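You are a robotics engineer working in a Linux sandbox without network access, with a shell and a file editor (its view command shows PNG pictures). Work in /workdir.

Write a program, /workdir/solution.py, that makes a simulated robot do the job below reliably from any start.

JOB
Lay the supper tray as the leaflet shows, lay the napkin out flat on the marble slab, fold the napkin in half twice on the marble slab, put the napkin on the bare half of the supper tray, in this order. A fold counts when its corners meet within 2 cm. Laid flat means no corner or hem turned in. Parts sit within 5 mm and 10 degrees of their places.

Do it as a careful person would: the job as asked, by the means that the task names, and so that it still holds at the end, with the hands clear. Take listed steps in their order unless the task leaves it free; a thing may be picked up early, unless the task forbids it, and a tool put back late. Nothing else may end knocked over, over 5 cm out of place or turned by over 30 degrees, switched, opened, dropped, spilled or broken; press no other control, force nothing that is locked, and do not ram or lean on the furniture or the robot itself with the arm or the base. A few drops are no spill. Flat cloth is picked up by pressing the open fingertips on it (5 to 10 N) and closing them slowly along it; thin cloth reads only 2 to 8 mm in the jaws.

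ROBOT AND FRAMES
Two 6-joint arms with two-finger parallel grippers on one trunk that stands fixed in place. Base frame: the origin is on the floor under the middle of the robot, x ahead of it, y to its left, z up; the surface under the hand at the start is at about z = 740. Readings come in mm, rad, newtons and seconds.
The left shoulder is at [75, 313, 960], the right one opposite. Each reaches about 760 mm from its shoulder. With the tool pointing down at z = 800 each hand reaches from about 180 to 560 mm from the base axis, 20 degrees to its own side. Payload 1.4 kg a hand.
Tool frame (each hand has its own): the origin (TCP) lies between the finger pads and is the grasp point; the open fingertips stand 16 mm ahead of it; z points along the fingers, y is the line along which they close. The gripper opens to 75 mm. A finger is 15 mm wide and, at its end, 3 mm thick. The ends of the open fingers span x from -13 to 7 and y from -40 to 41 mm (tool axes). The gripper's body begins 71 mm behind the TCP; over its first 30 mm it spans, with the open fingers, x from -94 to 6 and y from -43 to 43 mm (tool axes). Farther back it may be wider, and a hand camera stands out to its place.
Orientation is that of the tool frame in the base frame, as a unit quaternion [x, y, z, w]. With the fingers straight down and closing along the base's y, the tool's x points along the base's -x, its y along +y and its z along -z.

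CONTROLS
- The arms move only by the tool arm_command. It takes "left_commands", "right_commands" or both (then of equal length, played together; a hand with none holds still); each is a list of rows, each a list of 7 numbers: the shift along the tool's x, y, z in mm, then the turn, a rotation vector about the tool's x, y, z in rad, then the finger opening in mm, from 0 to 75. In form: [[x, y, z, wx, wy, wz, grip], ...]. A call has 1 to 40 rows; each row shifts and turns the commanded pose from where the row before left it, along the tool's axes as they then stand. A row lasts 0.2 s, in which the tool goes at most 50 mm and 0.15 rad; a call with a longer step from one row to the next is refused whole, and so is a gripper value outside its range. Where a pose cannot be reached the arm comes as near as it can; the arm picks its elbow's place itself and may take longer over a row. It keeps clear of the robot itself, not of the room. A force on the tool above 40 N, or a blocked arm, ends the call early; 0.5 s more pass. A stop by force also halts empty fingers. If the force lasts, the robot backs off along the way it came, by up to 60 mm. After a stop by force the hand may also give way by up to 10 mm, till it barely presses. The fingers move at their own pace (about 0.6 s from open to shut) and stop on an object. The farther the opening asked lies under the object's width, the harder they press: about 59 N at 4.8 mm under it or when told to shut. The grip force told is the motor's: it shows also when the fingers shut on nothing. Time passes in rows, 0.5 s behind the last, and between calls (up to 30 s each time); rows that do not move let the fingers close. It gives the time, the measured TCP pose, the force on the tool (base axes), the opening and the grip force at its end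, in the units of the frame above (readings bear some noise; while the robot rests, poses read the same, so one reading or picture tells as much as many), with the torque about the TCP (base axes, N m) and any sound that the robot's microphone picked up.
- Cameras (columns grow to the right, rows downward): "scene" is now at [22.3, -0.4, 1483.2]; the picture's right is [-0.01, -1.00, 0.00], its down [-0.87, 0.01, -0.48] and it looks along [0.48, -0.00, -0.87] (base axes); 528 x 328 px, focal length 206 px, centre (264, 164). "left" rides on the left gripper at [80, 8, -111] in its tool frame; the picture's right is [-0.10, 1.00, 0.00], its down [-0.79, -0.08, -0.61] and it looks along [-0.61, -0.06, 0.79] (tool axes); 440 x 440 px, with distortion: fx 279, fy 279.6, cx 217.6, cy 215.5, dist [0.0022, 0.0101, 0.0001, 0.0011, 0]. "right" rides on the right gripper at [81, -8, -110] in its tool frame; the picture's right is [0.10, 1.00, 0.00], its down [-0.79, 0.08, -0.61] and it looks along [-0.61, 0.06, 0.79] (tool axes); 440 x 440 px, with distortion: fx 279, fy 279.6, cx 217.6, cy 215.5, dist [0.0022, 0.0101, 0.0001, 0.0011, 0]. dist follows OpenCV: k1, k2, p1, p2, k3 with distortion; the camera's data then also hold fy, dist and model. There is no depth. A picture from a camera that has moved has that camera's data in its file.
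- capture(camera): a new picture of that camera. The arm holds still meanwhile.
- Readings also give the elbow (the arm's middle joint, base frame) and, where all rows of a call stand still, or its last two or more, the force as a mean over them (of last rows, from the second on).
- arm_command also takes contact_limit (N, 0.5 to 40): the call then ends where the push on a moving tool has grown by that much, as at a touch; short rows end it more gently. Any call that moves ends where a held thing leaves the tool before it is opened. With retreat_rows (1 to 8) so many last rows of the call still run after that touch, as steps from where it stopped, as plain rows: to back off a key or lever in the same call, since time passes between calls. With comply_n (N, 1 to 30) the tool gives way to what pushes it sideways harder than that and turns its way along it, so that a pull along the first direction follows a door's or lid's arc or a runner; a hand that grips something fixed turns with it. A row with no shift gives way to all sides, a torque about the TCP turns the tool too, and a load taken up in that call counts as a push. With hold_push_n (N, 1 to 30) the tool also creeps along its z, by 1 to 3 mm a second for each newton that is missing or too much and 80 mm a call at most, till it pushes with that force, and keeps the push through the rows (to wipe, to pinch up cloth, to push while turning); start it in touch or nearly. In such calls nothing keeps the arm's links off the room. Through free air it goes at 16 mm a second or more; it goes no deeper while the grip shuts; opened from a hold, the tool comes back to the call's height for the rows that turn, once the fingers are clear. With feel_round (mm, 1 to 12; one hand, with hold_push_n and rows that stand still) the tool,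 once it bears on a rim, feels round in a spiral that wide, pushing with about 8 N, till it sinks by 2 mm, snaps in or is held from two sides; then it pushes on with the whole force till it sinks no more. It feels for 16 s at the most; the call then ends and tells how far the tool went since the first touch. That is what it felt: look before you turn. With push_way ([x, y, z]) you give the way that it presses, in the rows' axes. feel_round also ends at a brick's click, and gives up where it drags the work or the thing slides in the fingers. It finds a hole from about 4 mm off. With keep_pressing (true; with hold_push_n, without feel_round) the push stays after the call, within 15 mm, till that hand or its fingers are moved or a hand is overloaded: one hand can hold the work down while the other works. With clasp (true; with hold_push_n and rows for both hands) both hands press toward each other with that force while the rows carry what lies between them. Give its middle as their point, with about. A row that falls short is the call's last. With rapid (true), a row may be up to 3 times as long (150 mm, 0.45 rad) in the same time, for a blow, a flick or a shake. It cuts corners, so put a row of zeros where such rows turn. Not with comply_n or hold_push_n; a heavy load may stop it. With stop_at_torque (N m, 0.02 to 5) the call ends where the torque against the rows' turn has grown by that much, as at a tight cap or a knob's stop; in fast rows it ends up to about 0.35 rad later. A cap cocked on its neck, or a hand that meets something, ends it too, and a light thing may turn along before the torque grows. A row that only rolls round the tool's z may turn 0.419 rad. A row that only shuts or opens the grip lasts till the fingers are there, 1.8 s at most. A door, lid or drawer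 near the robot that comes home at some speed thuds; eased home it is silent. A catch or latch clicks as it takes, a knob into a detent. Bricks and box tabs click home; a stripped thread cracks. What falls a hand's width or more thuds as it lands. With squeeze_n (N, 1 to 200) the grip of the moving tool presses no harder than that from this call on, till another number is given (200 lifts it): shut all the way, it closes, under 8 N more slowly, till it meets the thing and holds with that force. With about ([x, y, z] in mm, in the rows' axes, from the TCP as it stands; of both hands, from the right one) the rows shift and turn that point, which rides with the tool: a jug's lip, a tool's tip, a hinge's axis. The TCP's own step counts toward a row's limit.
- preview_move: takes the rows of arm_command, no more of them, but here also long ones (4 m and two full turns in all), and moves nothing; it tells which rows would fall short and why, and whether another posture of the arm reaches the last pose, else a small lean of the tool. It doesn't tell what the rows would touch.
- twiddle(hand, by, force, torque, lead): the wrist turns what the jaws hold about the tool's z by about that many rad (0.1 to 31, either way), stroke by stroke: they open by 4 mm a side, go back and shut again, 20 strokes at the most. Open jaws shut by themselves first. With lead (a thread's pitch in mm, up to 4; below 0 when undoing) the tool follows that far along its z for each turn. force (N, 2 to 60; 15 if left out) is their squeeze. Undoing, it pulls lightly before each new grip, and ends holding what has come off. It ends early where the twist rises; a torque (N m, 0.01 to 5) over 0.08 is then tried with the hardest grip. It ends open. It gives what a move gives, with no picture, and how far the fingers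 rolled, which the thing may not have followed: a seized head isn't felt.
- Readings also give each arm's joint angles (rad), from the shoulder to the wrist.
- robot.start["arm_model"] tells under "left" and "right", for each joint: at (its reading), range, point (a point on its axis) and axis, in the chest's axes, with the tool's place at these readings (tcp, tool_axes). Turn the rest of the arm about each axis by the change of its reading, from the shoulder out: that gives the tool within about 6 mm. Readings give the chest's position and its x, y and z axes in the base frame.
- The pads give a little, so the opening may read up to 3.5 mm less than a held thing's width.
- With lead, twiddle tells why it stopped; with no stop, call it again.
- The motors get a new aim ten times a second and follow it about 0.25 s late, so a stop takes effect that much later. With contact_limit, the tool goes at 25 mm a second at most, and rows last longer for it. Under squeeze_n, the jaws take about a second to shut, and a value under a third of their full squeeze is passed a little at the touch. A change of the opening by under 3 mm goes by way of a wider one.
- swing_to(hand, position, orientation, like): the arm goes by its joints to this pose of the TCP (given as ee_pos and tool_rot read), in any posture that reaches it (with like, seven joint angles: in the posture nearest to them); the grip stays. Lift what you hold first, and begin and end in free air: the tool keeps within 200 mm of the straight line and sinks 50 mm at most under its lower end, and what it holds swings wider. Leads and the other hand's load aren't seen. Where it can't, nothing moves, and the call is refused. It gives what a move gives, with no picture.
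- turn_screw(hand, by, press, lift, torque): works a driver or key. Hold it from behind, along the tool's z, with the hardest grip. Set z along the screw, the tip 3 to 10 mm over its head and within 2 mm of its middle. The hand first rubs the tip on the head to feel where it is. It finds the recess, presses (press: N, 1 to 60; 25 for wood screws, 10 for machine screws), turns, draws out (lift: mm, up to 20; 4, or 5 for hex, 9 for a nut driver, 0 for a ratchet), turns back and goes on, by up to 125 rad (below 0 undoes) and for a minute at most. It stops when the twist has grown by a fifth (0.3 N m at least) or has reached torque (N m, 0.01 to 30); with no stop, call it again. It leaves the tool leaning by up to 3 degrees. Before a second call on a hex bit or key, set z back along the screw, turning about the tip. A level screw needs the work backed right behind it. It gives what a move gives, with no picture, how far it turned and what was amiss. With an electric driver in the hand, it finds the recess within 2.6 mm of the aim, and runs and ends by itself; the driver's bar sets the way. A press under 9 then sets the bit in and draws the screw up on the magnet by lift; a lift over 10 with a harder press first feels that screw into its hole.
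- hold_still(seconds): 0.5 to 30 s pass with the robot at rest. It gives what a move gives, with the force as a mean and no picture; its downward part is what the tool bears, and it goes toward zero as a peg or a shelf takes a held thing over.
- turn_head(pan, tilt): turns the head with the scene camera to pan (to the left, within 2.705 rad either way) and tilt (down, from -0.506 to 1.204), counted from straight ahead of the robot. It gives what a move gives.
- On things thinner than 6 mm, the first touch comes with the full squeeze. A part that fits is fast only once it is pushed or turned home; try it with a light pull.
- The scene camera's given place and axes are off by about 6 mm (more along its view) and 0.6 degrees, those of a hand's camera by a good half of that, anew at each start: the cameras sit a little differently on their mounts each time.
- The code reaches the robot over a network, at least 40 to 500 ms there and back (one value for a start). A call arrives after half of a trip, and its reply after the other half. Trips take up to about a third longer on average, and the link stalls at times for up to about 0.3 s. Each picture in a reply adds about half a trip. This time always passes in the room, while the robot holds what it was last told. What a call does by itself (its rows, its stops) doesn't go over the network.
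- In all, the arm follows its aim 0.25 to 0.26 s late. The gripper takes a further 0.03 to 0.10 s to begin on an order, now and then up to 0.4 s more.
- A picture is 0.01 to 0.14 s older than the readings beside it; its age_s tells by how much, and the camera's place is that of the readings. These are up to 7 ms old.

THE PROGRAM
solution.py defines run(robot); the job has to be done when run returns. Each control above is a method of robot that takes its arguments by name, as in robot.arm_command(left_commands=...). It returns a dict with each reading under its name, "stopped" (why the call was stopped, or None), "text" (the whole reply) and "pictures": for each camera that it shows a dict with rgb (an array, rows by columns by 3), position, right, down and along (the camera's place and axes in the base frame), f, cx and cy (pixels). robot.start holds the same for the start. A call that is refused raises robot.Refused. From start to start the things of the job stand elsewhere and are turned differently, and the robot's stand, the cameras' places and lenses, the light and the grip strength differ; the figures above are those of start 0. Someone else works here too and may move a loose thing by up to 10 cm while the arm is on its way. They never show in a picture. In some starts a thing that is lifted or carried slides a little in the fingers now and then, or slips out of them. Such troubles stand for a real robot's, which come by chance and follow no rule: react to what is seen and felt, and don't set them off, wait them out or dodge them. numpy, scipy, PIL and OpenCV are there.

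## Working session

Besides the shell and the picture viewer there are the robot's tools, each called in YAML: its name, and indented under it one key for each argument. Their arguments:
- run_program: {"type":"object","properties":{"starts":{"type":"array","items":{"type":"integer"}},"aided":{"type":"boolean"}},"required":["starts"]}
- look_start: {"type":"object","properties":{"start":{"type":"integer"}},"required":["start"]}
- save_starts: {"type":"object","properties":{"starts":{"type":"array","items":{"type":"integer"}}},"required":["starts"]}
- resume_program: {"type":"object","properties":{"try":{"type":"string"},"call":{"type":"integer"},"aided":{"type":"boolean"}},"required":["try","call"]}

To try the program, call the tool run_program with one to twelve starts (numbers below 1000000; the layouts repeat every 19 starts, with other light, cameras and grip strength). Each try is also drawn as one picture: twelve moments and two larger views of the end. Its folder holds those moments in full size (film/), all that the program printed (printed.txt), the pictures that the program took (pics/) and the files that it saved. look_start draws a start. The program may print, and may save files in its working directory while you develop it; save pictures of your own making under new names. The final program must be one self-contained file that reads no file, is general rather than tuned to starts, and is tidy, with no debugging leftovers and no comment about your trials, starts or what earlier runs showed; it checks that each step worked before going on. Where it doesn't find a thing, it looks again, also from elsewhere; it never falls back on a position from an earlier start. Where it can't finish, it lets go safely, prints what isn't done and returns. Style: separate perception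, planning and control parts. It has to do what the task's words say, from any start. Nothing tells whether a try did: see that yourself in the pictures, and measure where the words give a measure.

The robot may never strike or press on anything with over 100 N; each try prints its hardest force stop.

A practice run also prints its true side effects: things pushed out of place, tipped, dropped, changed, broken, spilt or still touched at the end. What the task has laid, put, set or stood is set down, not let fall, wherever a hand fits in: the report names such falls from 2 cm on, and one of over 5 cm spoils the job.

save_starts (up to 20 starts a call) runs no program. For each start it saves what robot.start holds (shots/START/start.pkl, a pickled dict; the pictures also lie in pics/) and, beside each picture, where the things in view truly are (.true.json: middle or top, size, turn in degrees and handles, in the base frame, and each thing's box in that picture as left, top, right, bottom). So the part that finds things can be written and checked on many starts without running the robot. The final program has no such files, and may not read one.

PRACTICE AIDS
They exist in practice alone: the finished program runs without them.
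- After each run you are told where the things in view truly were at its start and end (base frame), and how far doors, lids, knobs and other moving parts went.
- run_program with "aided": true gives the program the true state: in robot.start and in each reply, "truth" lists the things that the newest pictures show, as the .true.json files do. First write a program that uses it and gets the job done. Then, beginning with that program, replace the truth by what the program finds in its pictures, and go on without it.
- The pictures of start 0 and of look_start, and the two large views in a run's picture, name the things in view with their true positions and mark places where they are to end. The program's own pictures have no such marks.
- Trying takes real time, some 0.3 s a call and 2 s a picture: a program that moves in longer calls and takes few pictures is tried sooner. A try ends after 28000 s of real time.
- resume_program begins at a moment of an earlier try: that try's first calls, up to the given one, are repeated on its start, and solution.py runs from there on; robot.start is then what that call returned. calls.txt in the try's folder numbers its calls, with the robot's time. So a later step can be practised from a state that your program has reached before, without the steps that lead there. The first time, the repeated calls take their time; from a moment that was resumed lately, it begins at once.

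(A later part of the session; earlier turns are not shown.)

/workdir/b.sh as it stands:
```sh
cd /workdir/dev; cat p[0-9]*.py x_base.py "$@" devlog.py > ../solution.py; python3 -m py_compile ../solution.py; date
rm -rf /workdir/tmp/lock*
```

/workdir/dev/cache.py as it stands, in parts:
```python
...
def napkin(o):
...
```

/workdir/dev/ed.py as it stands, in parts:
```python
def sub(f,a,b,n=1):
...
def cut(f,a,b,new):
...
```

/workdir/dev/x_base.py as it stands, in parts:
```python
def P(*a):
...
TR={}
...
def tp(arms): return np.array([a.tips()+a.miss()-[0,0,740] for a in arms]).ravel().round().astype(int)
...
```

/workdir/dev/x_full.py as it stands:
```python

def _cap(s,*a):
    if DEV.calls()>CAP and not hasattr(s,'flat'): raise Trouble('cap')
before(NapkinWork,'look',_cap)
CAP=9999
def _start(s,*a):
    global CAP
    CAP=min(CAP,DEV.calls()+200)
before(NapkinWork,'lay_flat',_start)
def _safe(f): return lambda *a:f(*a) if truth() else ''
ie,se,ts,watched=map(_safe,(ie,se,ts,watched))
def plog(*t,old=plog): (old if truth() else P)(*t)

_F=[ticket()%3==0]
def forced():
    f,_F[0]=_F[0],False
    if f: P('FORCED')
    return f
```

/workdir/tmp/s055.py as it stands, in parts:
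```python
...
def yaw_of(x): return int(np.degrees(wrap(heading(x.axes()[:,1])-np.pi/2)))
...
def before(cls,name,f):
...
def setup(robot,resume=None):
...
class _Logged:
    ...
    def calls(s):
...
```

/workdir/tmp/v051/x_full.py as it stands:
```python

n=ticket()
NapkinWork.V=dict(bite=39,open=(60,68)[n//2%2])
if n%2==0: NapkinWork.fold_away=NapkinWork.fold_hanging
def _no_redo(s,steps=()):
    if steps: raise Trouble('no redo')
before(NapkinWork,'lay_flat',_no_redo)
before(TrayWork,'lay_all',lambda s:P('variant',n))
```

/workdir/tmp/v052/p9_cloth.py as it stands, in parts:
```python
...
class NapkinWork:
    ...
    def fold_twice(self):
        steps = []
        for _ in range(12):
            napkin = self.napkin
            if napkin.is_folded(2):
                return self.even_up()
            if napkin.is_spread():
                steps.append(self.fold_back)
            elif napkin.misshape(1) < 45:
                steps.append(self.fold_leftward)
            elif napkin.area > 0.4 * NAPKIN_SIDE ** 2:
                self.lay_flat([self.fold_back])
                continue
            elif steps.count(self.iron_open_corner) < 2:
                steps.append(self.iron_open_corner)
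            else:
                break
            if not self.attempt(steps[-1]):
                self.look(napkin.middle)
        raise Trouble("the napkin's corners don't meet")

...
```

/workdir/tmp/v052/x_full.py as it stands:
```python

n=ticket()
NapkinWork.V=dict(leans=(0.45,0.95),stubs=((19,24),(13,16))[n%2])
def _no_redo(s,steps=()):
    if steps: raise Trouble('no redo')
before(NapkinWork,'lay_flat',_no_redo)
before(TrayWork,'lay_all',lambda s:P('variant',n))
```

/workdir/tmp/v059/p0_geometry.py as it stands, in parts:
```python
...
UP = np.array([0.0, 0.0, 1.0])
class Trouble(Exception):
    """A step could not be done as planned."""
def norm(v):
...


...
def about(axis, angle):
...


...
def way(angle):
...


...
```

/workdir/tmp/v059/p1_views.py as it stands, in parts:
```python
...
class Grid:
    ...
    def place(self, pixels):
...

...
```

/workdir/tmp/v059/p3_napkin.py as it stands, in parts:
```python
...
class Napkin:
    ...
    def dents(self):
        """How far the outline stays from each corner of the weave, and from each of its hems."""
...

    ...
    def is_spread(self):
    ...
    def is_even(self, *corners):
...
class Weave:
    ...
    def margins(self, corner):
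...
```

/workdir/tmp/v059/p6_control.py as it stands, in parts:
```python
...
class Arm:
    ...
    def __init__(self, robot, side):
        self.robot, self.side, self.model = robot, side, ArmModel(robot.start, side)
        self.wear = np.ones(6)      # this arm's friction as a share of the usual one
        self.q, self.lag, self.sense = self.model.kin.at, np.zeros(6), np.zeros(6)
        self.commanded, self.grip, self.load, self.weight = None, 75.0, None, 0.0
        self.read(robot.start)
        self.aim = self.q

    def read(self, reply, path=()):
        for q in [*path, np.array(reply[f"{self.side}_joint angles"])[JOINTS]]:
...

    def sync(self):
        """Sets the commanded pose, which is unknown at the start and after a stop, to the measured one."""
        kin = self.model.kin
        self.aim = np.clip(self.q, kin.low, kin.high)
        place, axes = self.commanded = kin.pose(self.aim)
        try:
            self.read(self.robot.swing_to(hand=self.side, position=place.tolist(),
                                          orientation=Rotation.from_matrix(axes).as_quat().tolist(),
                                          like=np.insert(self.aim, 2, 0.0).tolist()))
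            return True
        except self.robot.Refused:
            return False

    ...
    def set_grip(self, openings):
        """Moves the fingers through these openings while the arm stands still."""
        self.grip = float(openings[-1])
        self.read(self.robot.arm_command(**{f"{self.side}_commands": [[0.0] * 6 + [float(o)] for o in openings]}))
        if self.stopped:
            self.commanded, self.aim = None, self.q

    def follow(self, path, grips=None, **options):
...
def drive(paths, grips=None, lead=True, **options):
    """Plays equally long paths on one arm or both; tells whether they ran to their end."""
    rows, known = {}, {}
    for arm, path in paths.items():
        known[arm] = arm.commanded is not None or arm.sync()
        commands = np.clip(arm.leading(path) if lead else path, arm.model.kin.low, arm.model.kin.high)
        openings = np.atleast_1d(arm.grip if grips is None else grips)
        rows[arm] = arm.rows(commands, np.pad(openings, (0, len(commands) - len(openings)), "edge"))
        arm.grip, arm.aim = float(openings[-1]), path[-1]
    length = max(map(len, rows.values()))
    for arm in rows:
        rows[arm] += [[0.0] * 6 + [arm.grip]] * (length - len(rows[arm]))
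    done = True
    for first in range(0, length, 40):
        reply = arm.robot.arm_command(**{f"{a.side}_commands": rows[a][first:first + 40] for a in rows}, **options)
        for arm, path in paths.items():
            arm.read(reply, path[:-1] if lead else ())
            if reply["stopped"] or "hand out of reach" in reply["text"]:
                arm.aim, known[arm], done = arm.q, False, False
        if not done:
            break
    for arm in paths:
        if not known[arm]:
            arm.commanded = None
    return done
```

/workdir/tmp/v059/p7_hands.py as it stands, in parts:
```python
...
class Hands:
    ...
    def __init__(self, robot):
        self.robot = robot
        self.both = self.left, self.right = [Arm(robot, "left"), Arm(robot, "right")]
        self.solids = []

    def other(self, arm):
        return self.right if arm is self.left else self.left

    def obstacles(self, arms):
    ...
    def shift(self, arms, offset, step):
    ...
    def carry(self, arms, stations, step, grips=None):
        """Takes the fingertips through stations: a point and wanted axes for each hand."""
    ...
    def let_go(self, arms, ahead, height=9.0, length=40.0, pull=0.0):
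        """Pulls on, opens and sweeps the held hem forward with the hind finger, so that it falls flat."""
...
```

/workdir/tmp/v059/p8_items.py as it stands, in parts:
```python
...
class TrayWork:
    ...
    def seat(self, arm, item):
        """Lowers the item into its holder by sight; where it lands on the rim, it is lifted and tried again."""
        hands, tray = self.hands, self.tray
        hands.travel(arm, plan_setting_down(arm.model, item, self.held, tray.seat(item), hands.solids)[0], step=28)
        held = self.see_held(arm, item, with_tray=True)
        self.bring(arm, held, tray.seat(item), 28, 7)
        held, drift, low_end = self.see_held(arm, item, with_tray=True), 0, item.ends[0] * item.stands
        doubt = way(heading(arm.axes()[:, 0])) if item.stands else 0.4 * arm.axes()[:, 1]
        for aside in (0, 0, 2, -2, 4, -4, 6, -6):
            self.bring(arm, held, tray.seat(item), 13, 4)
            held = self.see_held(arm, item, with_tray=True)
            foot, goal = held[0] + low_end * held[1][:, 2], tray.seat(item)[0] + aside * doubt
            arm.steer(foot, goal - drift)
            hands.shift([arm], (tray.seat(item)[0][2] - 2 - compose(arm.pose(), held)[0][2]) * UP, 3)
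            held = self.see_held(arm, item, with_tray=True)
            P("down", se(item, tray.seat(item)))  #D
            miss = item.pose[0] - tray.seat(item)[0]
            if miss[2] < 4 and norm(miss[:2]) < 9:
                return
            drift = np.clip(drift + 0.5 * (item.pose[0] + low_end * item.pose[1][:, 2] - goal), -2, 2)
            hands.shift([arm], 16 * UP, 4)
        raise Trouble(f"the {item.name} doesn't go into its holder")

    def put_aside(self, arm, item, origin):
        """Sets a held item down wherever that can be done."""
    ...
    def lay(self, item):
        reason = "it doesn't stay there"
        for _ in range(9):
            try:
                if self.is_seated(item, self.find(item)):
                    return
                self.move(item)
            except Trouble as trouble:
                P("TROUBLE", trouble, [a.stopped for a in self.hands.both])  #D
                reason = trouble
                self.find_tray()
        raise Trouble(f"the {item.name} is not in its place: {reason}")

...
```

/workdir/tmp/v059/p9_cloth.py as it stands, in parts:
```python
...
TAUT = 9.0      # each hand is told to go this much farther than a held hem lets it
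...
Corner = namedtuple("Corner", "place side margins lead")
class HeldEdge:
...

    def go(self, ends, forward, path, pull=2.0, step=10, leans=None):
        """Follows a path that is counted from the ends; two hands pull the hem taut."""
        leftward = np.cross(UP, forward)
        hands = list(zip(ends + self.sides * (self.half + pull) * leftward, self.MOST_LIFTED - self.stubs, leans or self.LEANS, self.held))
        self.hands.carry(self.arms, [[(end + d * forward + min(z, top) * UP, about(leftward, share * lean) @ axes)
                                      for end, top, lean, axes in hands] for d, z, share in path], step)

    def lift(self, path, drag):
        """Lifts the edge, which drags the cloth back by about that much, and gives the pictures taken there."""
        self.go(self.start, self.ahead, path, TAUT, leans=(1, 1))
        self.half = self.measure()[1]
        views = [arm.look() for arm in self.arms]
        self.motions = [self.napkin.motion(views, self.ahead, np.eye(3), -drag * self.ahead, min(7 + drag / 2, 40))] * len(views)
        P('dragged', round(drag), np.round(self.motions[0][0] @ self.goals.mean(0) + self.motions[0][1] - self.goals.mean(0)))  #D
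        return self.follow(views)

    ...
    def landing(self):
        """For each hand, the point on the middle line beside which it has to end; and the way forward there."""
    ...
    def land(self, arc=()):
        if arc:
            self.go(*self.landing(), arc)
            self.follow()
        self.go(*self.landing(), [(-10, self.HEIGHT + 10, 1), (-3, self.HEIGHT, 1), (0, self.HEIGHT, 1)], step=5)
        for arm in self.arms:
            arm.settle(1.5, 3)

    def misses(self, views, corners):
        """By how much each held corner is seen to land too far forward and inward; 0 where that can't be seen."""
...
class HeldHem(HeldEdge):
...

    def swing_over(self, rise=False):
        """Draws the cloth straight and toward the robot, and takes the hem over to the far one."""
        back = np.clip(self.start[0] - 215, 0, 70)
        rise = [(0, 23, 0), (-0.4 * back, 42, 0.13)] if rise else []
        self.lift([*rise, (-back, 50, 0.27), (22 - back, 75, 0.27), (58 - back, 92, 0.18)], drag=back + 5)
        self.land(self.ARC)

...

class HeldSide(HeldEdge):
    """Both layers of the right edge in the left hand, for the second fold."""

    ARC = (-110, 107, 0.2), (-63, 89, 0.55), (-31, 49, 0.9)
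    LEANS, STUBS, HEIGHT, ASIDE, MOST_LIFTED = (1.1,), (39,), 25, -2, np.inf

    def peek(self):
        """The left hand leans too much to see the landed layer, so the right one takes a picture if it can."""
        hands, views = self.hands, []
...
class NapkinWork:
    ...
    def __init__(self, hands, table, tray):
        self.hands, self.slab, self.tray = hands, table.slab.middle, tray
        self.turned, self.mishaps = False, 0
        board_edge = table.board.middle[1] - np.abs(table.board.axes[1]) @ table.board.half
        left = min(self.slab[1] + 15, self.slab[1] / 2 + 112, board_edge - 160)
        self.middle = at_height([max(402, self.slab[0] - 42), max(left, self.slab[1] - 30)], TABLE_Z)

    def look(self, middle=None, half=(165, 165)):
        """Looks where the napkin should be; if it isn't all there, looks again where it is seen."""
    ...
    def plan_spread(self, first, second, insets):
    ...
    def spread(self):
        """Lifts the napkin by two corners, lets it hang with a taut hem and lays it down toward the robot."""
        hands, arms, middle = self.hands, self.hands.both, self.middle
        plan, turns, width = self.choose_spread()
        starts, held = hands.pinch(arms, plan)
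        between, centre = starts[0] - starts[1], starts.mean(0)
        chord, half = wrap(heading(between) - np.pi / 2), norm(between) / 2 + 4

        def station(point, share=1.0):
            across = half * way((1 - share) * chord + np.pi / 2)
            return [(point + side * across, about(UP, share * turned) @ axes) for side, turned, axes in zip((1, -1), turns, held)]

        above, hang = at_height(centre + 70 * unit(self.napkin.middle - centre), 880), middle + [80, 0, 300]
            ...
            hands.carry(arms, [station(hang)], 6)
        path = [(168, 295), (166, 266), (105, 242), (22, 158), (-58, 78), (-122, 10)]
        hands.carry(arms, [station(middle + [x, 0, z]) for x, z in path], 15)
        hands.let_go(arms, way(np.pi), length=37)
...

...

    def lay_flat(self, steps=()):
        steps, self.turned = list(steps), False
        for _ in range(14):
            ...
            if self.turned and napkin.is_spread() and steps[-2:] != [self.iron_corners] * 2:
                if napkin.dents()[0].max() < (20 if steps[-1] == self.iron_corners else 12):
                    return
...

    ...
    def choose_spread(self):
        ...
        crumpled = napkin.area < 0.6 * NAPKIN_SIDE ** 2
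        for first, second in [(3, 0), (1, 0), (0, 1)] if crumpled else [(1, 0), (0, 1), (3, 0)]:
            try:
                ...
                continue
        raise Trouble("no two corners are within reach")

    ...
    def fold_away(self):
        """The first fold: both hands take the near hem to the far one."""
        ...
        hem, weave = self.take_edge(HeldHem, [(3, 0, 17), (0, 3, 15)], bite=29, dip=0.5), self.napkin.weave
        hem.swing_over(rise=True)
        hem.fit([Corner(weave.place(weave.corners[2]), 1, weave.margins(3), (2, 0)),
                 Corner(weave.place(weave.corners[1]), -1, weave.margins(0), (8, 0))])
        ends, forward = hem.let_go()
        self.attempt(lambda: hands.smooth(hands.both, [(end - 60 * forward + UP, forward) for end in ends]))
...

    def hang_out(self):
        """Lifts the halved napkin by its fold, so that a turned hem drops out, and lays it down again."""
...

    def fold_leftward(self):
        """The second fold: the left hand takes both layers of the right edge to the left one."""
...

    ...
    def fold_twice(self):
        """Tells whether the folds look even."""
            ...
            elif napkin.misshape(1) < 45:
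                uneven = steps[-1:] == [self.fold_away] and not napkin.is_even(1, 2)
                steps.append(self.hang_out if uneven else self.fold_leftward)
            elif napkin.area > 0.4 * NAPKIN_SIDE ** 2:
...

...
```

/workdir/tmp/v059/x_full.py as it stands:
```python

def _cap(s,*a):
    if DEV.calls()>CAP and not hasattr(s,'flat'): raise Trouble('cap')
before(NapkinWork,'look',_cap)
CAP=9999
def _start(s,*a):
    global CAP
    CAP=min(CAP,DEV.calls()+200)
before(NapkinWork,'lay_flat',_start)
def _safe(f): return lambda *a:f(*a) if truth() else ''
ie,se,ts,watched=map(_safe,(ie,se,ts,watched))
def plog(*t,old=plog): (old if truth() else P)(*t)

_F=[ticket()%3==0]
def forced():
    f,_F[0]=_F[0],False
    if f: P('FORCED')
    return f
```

View /workdir/tmp/a.png

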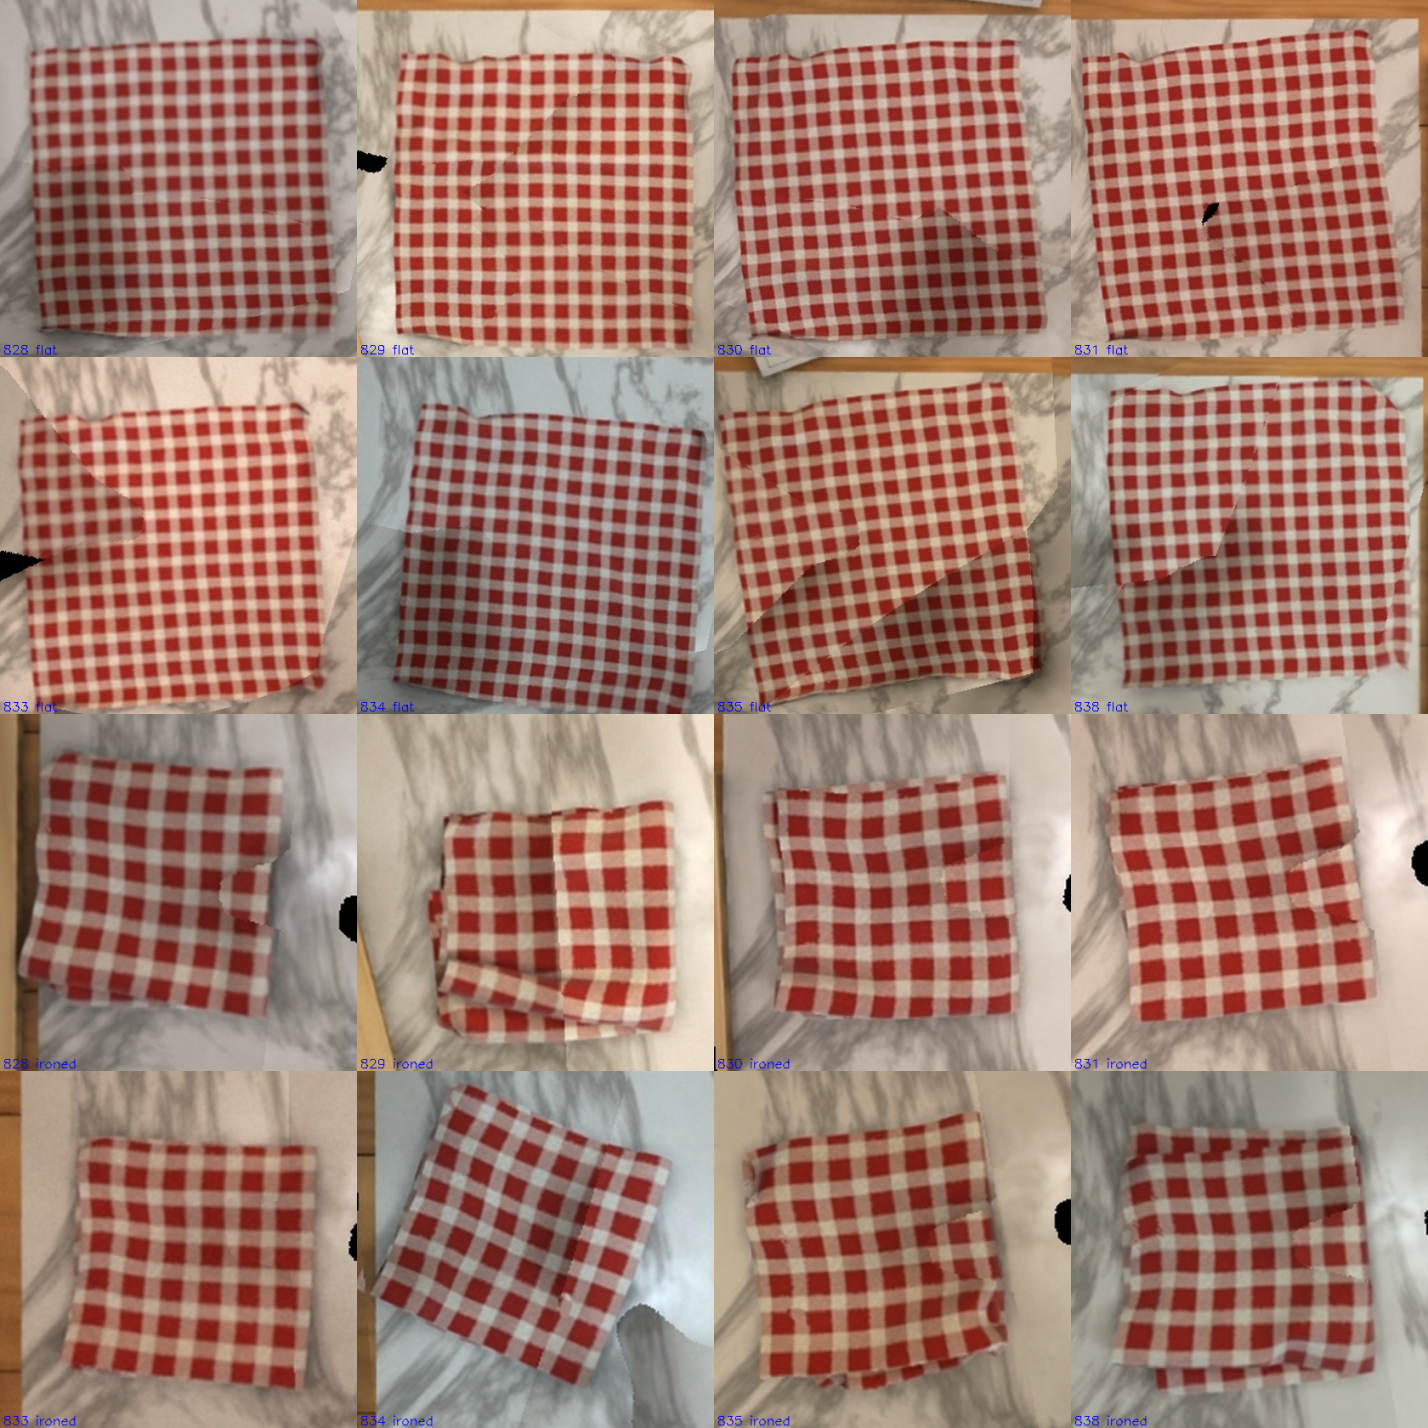

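```bash
cd /workdir/dev && cat > /tmp/e.py <<'E'
from ed import *
f='p6_control.py'
sub(f,'''        self.commanded, self.grip, self.load, self.weight = None, 75.0, None, 0.0
''','''        self.commanded, self.grip, self.load, self.weight, self.partner = None, 75.0, None, 0.0, None
''')
sub(f,'''    def sync(self):''','''    def forget_commands(self):
        """A stop of either arm changes the commanded poses of both."""
        self.commanded = self.partner.commanded = None

    def sync(self):''')
sub(f,'''            self.commanded, self.aim = None, self.q
''','''            self.aim = self.q
            self.forget_commands()
''')
sub(f,'''    for arm in paths:
        if not known[arm]:
            arm.commanded = None
''','''    if not all(known.values()):
        arm.forget_commands()
''')
sub('p7_hands.py','''        self.solids = []

    def other(self, arm):
        return self.right if arm is self.left else self.left
''','''        self.right.partner, self.left.partner = self.both
        self.solids = []
''')
f='p8_items.py'
sub(f,'''        for aside in (0, 0, 2, -2, 4, -4, 6, -6):
''','''        home = tray.seat(item)[0]
        for aside in (0, 0, 2, -2, 4, -4, 6, -6):
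''')
sub(f,'''            hands.shift([arm], 16 * UP, 4)
''','''            hands.shift([arm], 16 * UP, 4)
            if norm(tray.seat(item)[0] - home) > 12:
                raise Trouble("the tray gives way")
''')
sub(f,'''                reason = trouble
''','''                reason = trouble
                self.hands.left.forget_commands()
''')
f='p9_cloth.py'
cut(f,'    def go(self, ends','    def lift(self','''    def go(self, ends, forward, path, pull=2.0, step=10, leans=None, tops=(np.inf, np.inf)):
        """Follows a path that is counted from the ends; two hands pull the hem taut."""
        leftward = np.cross(UP, forward)
        hands = list(zip(ends + self.sides * (self.half + pull) * leftward, tops, leans or self.LEANS, self.held))
        self.hands.carry(self.arms, [[(end + d * forward + min(z, top) * UP, about(leftward, share * lean) @ axes)
                                      for end, top, lean, axes in hands] for d, z, share in path], step)

''')
sub(f,"self.go(*self.landing(), arc)","self.go(*self.landing(), arc, tops=self.MOST_LIFTED - self.stubs)")
cut(f,'    def swing_over(self','class HeldSide','''    def swing_over(self):
        """Draws the cloth straight and toward the robot, and takes the hem over to the far one."""
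        back = np.clip(self.start[0] - 215, 0, 70)
        self.lift([(0, 23, 0), (-0.4 * back, 42, 0.13), (-back, 50, 0.27), (22 - back, 75, 0.27), (58 - back, 92, 0.18)], back + 5)
        self.land(self.ARC)

    def fit(self, corners, limit):
        """Draws on a corner that stays short. Cloth can't be pushed back, so it fails if one overshoots by the limit."""
        for _ in range(3):
            over = self.misses(self.follow(), corners)[:, 0]
            plog('miss', np.round(over), tp(self.arms))  #D
            limit = limit - 99 * forced()  #D
            if over.max() > limit:
                return False
            short = np.clip(-over, 0, np.maximum(self.stubs - self.STUBS + 20, 0))
            if short.max() < max(3.5, over.max()):
                break
            self.stubs -= short
            self.land()
        return True

    def lay_back(self, middle):
        """Lifts the whole napkin by the held hem and lays it out around that middle."""
        path = [(20, 110), (20, 290), (80, 300), *LAYING_OUT]
        self.go(middle, way(0), [(d, z, 0) for d, z in path], TAUT - 3, 15)
        self.hands.let_go(self.arms, way(np.pi), length=37)


''')
sub(f,'''lets it

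''','''lets it
LAYING_OUT = (168, 295), (166, 266), (105, 242), (22, 158), (-58, 78), (-122, 10)   # ahead of the middle, and above it

''')
sub(f,'''        path = [(168, 295), (166, 266), (105, 242), (22, 158), (-58, 78), (-122, 10)]
        hands.carry(arms, [station(middle + [x, 0, z]) for x, z in path], 15)''','''        hands.carry(arms, [station(middle + [x, 0, z]) for x, z in LAYING_OUT], 15)''')
sub(f,"self.turned, self.mishaps = False, 0","self.turned, self.mishaps, self.refolds = False, 0, 0")
sub(f,'''    def lay_flat(self, steps=()):
        steps, self.turned = list(steps), False''','''    def lay_flat(self, steps=(), turned=False):
        """Goes on from these steps; turned tells that the napkin has been laid out once more after it lay open."""
        steps, self.turned = list(steps), turned''')
sub(f,"(20 if steps[-1] == self.iron_corners else 12)","(max(17, 2 * len(steps)) if steps[-1] == self.iron_corners else 12)")
cut(f,"        for first, second in [(3, 0), (1, 0)","        raise Trouble(\"no two corners",'''        tucked = napkin.dents()[0] > 15 if napkin.is_spread() else np.zeros(4)
        insets = 12 + 25 * tucked
        for first, second in [(3, 0), (1, 0), (0, 1)] if crumpled or tucked[1] else [(1, 0), (0, 1), (3, 0)]:
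            with suppress(Trouble):
                return self.plan_spread(first, second, (insets[first] + 20 * crumpled, insets[second]))
''')
cut(f,"        hem.swing_over(rise=True)","        ends, forward = hem.let_go()",'''        hem.swing_over()
        corners = [Corner(weave.place(weave.corners[2]), 1, weave.margins(3), (2, 0)),
                   Corner(weave.place(weave.corners[1]), -1, weave.margins(0), (8, 0))]
        if not hem.fit(corners, 10 + 3 * self.refolds):
            self.refolds += 1
            P('STEP lay_back')  #D
            hem.lay_back(self.middle)
            return self.lay_flat([self.spread], turned=True)
''')
cut(f,"    def hang_out(self)","    def fold_leftward","")
sub(f,'''                uneven = steps[-1:] == [self.fold_away] and not napkin.is_even(1, 2)
                steps.append(self.hang_out if uneven else self.fold_leftward)''','''                steps.append(self.fold_leftward)''')
E
PYTHONPATH=. python3 /tmp/e.py; sed -i -E 's/(self\.hands|hands|self)\.other\((\w+)\)/\2.partner/g' p[0-9]*.py x_*.py; grep -n "other(\|\.partner" p[0-9]*.py fake.py | cut -c1-140; grep -n -A3 "def lift\|^class HeldSide\|def fold_leftward\|no two corners\|= hem.let_go" p9_cloth.py | cut -c1-110; cd ..; sh b.sh x_full.py x_cloth.py; cat dev/fake.py | head -60
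```

```text
p6_control.py:16:        self.commanded, self.grip, self.load, self.weight, self.partner = None, 75.0, None, 0.0, None
p6_control.py:75:        self.commanded = self.partner.commanded = None
p7_hands.py:15:        self.right.partner, self.left.partner = self.both
p7_hands.py:34:                self.park(arm.partner)
p7_hands.py:84:                self.park(arm.partner)
p7_hands.py:92:            self.park(arm.partner)
p8_items.py:201:        hands.park(arm.partner)
p9_cloth.py:193:            hands.park(arm.partner)
p9_cloth.py:258:                self.hands.park(arm.partner)
43:    def lift(self, path, drag):
44-        """Lifts the edge, which drags the cloth back by about that much, and gives the pictures taken ther
45-        self.go(self.start, self.ahead, path, TAUT, leans=(1, 1))
46-        self.half = self.measure()[1]
--
119:class HeldSide(HeldEdge):
120-    """Both layers of the right edge in the left hand, for the second fold."""
121-
122-    ARC = (-110, 107, 0.2), (-63, 89, 0.55), (-31, 49, 0.9)
--
326:        raise Trouble("no two corners are within reach")
327-
328-    def take_edge(self, kind, takes, bite, dip):
329-        """Pinches an edge that is to be laid on the opposite one."""
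--
360:        ends, forward = hem.let_go()
361-        self.attempt(lambda: hands.smooth(hands.both, [(end - 60 * forward + UP, forward) for end in ends]
362-        self.look(ends.mean(0) - 70 * forward, (95, 165))
363-        P('STAGE fold1')  #D
--
365:    def fold_leftward(self):
366-        """The second fold: the left hand takes both layers of the right edge to the left one."""
367-        self.make_room(0, (95, 165))
368-        napkin = self.napkin
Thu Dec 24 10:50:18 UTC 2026
# kinematic stand-in for dry runs of the planning code
import sys,pickle,json,glob,numpy as np,os
sys.path.insert(0,'/workdir');import solution as S
from scipy.spatial.transform import Rotation
class Fake:
    class Refused(Exception):pass
    def __init__(s,n):
        s.start=pickle.load(open(f'/workdir/shots/{n}/start.pkl','rb'))
        s.start['truth']=sum([json.load(open(f))['things'] for f in glob.glob(f'/workdir/shots/{n}/pics/*.true.json')],[])
        s.k={h:S.Kinematics(s.start,h) for h in('left','right')};s.p={h:s.k[h].pose(s.k[h].at) for h in s.k};s.r=dict(s.start);s.t=0
    def rep(s):
        for h in s.k: s.r[h+'_joint angles']=np.insert(s.k[h].solve(*s.p[h]),2,0)
        return dict(s.r,pictures={})
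    def swing_to(s,hand,position,orientation,like=None): s.p[hand]=np.array(position),Rotation.from_quat(orientation).as_matrix();return s.rep()
    def arm_command(s,**kw):
        for h in s.k:
            for r in kw.get(h+'_commands',[]):
                p,R=s.p[h];s.p[h]=p+R@r[:3],R@S.turn(r[3:6]);s.r[h+'_opening']=max(r[6],2.5*(p[2]<770 or s.r[h+'_opening']==2.5))
        return s.rep()
    def capture(s,camera): return s.start
    def hold_still(s,seconds): return s.rep()
S.Calibration.solve=lambda s:0;S.Calibration.add=lambda s,v:0
import cv2
ST=[0]
S.Napkin.shortfall=lambda s,*a,o=S.Napkin.shortfall:(np.random.uniform(0,22),*o(s,*a)[1:])
S.Napkin.still_lies=lambda *a:False
S.Napkin.overshoot=lambda s,*a,o=S.Napkin.overshoot:o(s,*a)*0+np.random.normal(0,6,2)
for c,nm in[(S.NapkinWork,x) for x in('draw_out','spread','move_to_tray')]+[(S.HeldEdge,'let_go')]: S.after(c,nm,lambda *a:ST.__setitem__(0,ST[0]+1))
S.Napkin.motion=lambda s,v,a,R,t,*x:(R,t)
def survey(H):
    T=S.truth();t=np.array(T['supper tray']['centre']);tb=H.table=S.Table.__new__(S.Table);B=S.Box
    tb.tray=B(t,[170,115,11]);tb.slab=B(t+[15,330,-12],[200,200,0]);tb.board=B(T['serving board']['centre'],[135,80,5]);tb.leaflet=B(t+[330,330,120],[148,210,1],S.about([0,1,0],-1.1));tb.wall=B(t+[0,1125,0],[2000,200,2000]);tb.unknown=B(t-[0,830,0],[600,500,160])
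    return tb,[]
S.survey=survey
def look(s,*a,old=S.NapkinWork.look):
    m=s.middle[:2]-[6+110*(ST[0]>3),0] if ST[0]<6 else a[0][:2];sl=s.slab[:2];h=144;S.truth()['napkin']['lies_open']=1
    sq=lambda a,b,c,d:m+np.array([[a,c],[b,c],[b,d],[a,d]])
    poly=[sl+np.array([[-68,-119],[60,-20],[35,75],[-150,40],[-150,-20],[-125,-80]]),m+np.array([[-20,-90],[120,30],[125,170],[-70,140],[-75,0]]),sq(-h,h,-h,110),sq(-h,h,-h,h),sq(0,h,-h,h),sq(0,h,0,h),sq(-72,72,-72,72)][ST[0]]
    def mosaic(v,pts,l):
        im=np.zeros(pts.shape[:2],'f4');cv2.fillPoly(im,[np.int32(poly-pts[0,0,:2])[:,::-1].copy()],1);u=(pts[...,:2]-m+h)/23.3;return np.float32(im*(.17+.7*(np.sin(np.pi*u)**2).prod(-1))),im>-1
    S.mosaic=mosaic;return old(s,*a)
S.NapkinWork.look=look
os.chdir('/workdir/tmp')
for n in sys.argv[1:]:
    ST[0]=int(os.environ.get('ST',0));open('out.txt','w');F=Fake(int(n));F.start['time_s']=9*ST[0];S.run(F);t=open('out.txt').read();print(n,[l.split(')] [')[0].replace('1.5, ','').replace('pinch ','') for l in t.split('\n') if ' pinch ' in l or 'TROUB' in l],t[t.find('Traceback'):][-300:])
os.system('rm -rf /workdir/tmp/lock*')
```

```bash
cd /workdir && sed -i 's/short.max() < max(3.5, over.max()):/short.max() < 3.5:/' dev/p9_cloth.py && sed -i "s/F.start\['time_s'\]=9\*ST\[0\]/F.start['time_s']=0/" dev/fake.py && cat > dev/x_cl2.py <<'E'

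def run(robot):
    H,W=setup(robot);W.look();_F[0]=True
    before(Hands,'let_go',lambda s,arms,*a:print('lg',tp(arms),[yaw_of(a) for a in arms],[round(a.axes()[2,2],2) for a in arms]))
    W.fold_away();print(W.refolds,DEV.calls())
    if len(TR)%2==5: W.fold_twice()
E
sh b.sh x_full.py x_cl2.py; ST=3 timeout 100 python3 dev/fake.py 8 3 9 2 2>&1 | grep -v "^$" | uniq | cut -c1-250; tail -12 tmp/out.txt | cut -c1-100
```

```text
lg [283 286  12 282   6  13] [-90, 90] [np.float64(-1.0), np.float64(-0.98)]
1 49
real time 7 cpu 7 MB 140
8 ['16 [(2.5, -89, 0), (2.5, 89, 10'] 
lg [283 445  12 282 158  14] [90, 90] [np.float64(-1.0), np.float64(-0.98)]
1 49
real time 6 cpu 14 MB 151
3 ['16 [(2.5, 90, 0), (2.5, 89, 10'] 
lg [304 396  12 304 109  14] [90, 90] [np.float64(-1.0), np.float64(-1.0)]
1 49
real time 6 cpu 19 MB 157
9 ['16 [(2.5, 90, 0), (2.5, 90, 5'] 
lg [283 445  12 283 157  14] [89, 90] [np.float64(-1.0), np.float64(-0.98)]
1 49
real time 7 cpu 26 MB 167
2 ['16 [(2.5, 90, 0), (2.5, 90, 10'] 
19 watch [-64   0 -64   0] [274 443  93 272 167  96] [353 391   1 363 266   1 297 211   1 220 359   
22 watch [-64   0 -64   0] [428 452  52 411 172  53] [353 391   1 363 266   1 297 211   1 220 359   
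31 watch [-64   0 -64   0] [460 453  22 444 173  22] [353 391   1 363 266   1 297 211   1 220 359   
31 blind 0
31 over [nan  0.] rough [nan  1.] turns [0. 0.] [42. 46.]
31 miss [0. 0.] [460 453  22 444 173  22] [353 391   1 363 266   1 297 211   1 220 359   1] 1 800.0
31 FORCED
31 STEP lay_back
33 landed [283 445  12 283 157  14] [89, 90] [3. 1. 2. 2. 2. 4.] [353 391   1 363 266   1 297 211   
43 swept [245 445  10 245 157  12] [353 391   1 363 266   1 297 211   1 220 359   1] 1 800.0
49 LOOK 0.99 [286 286 286 286] 144 [2 4 5 4 1 4 4 1] [353 391   1 363 266   1 297 211   1 220 359   
49 STAGE flat
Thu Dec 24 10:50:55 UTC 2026
```

```bash
cd /workdir && sed -i 's/ticket()%3==0/ticket()%4==0/' dev/x_full.py && sh b.sh x_full.py && mkdir -p tmp/v060 && cp dev/p[0-9]*.py dev/x_full.py tmp/v060/ && grep -c "x_cl2\|W.fold_away" solution.py
```

```text
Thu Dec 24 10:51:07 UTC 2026
0
```

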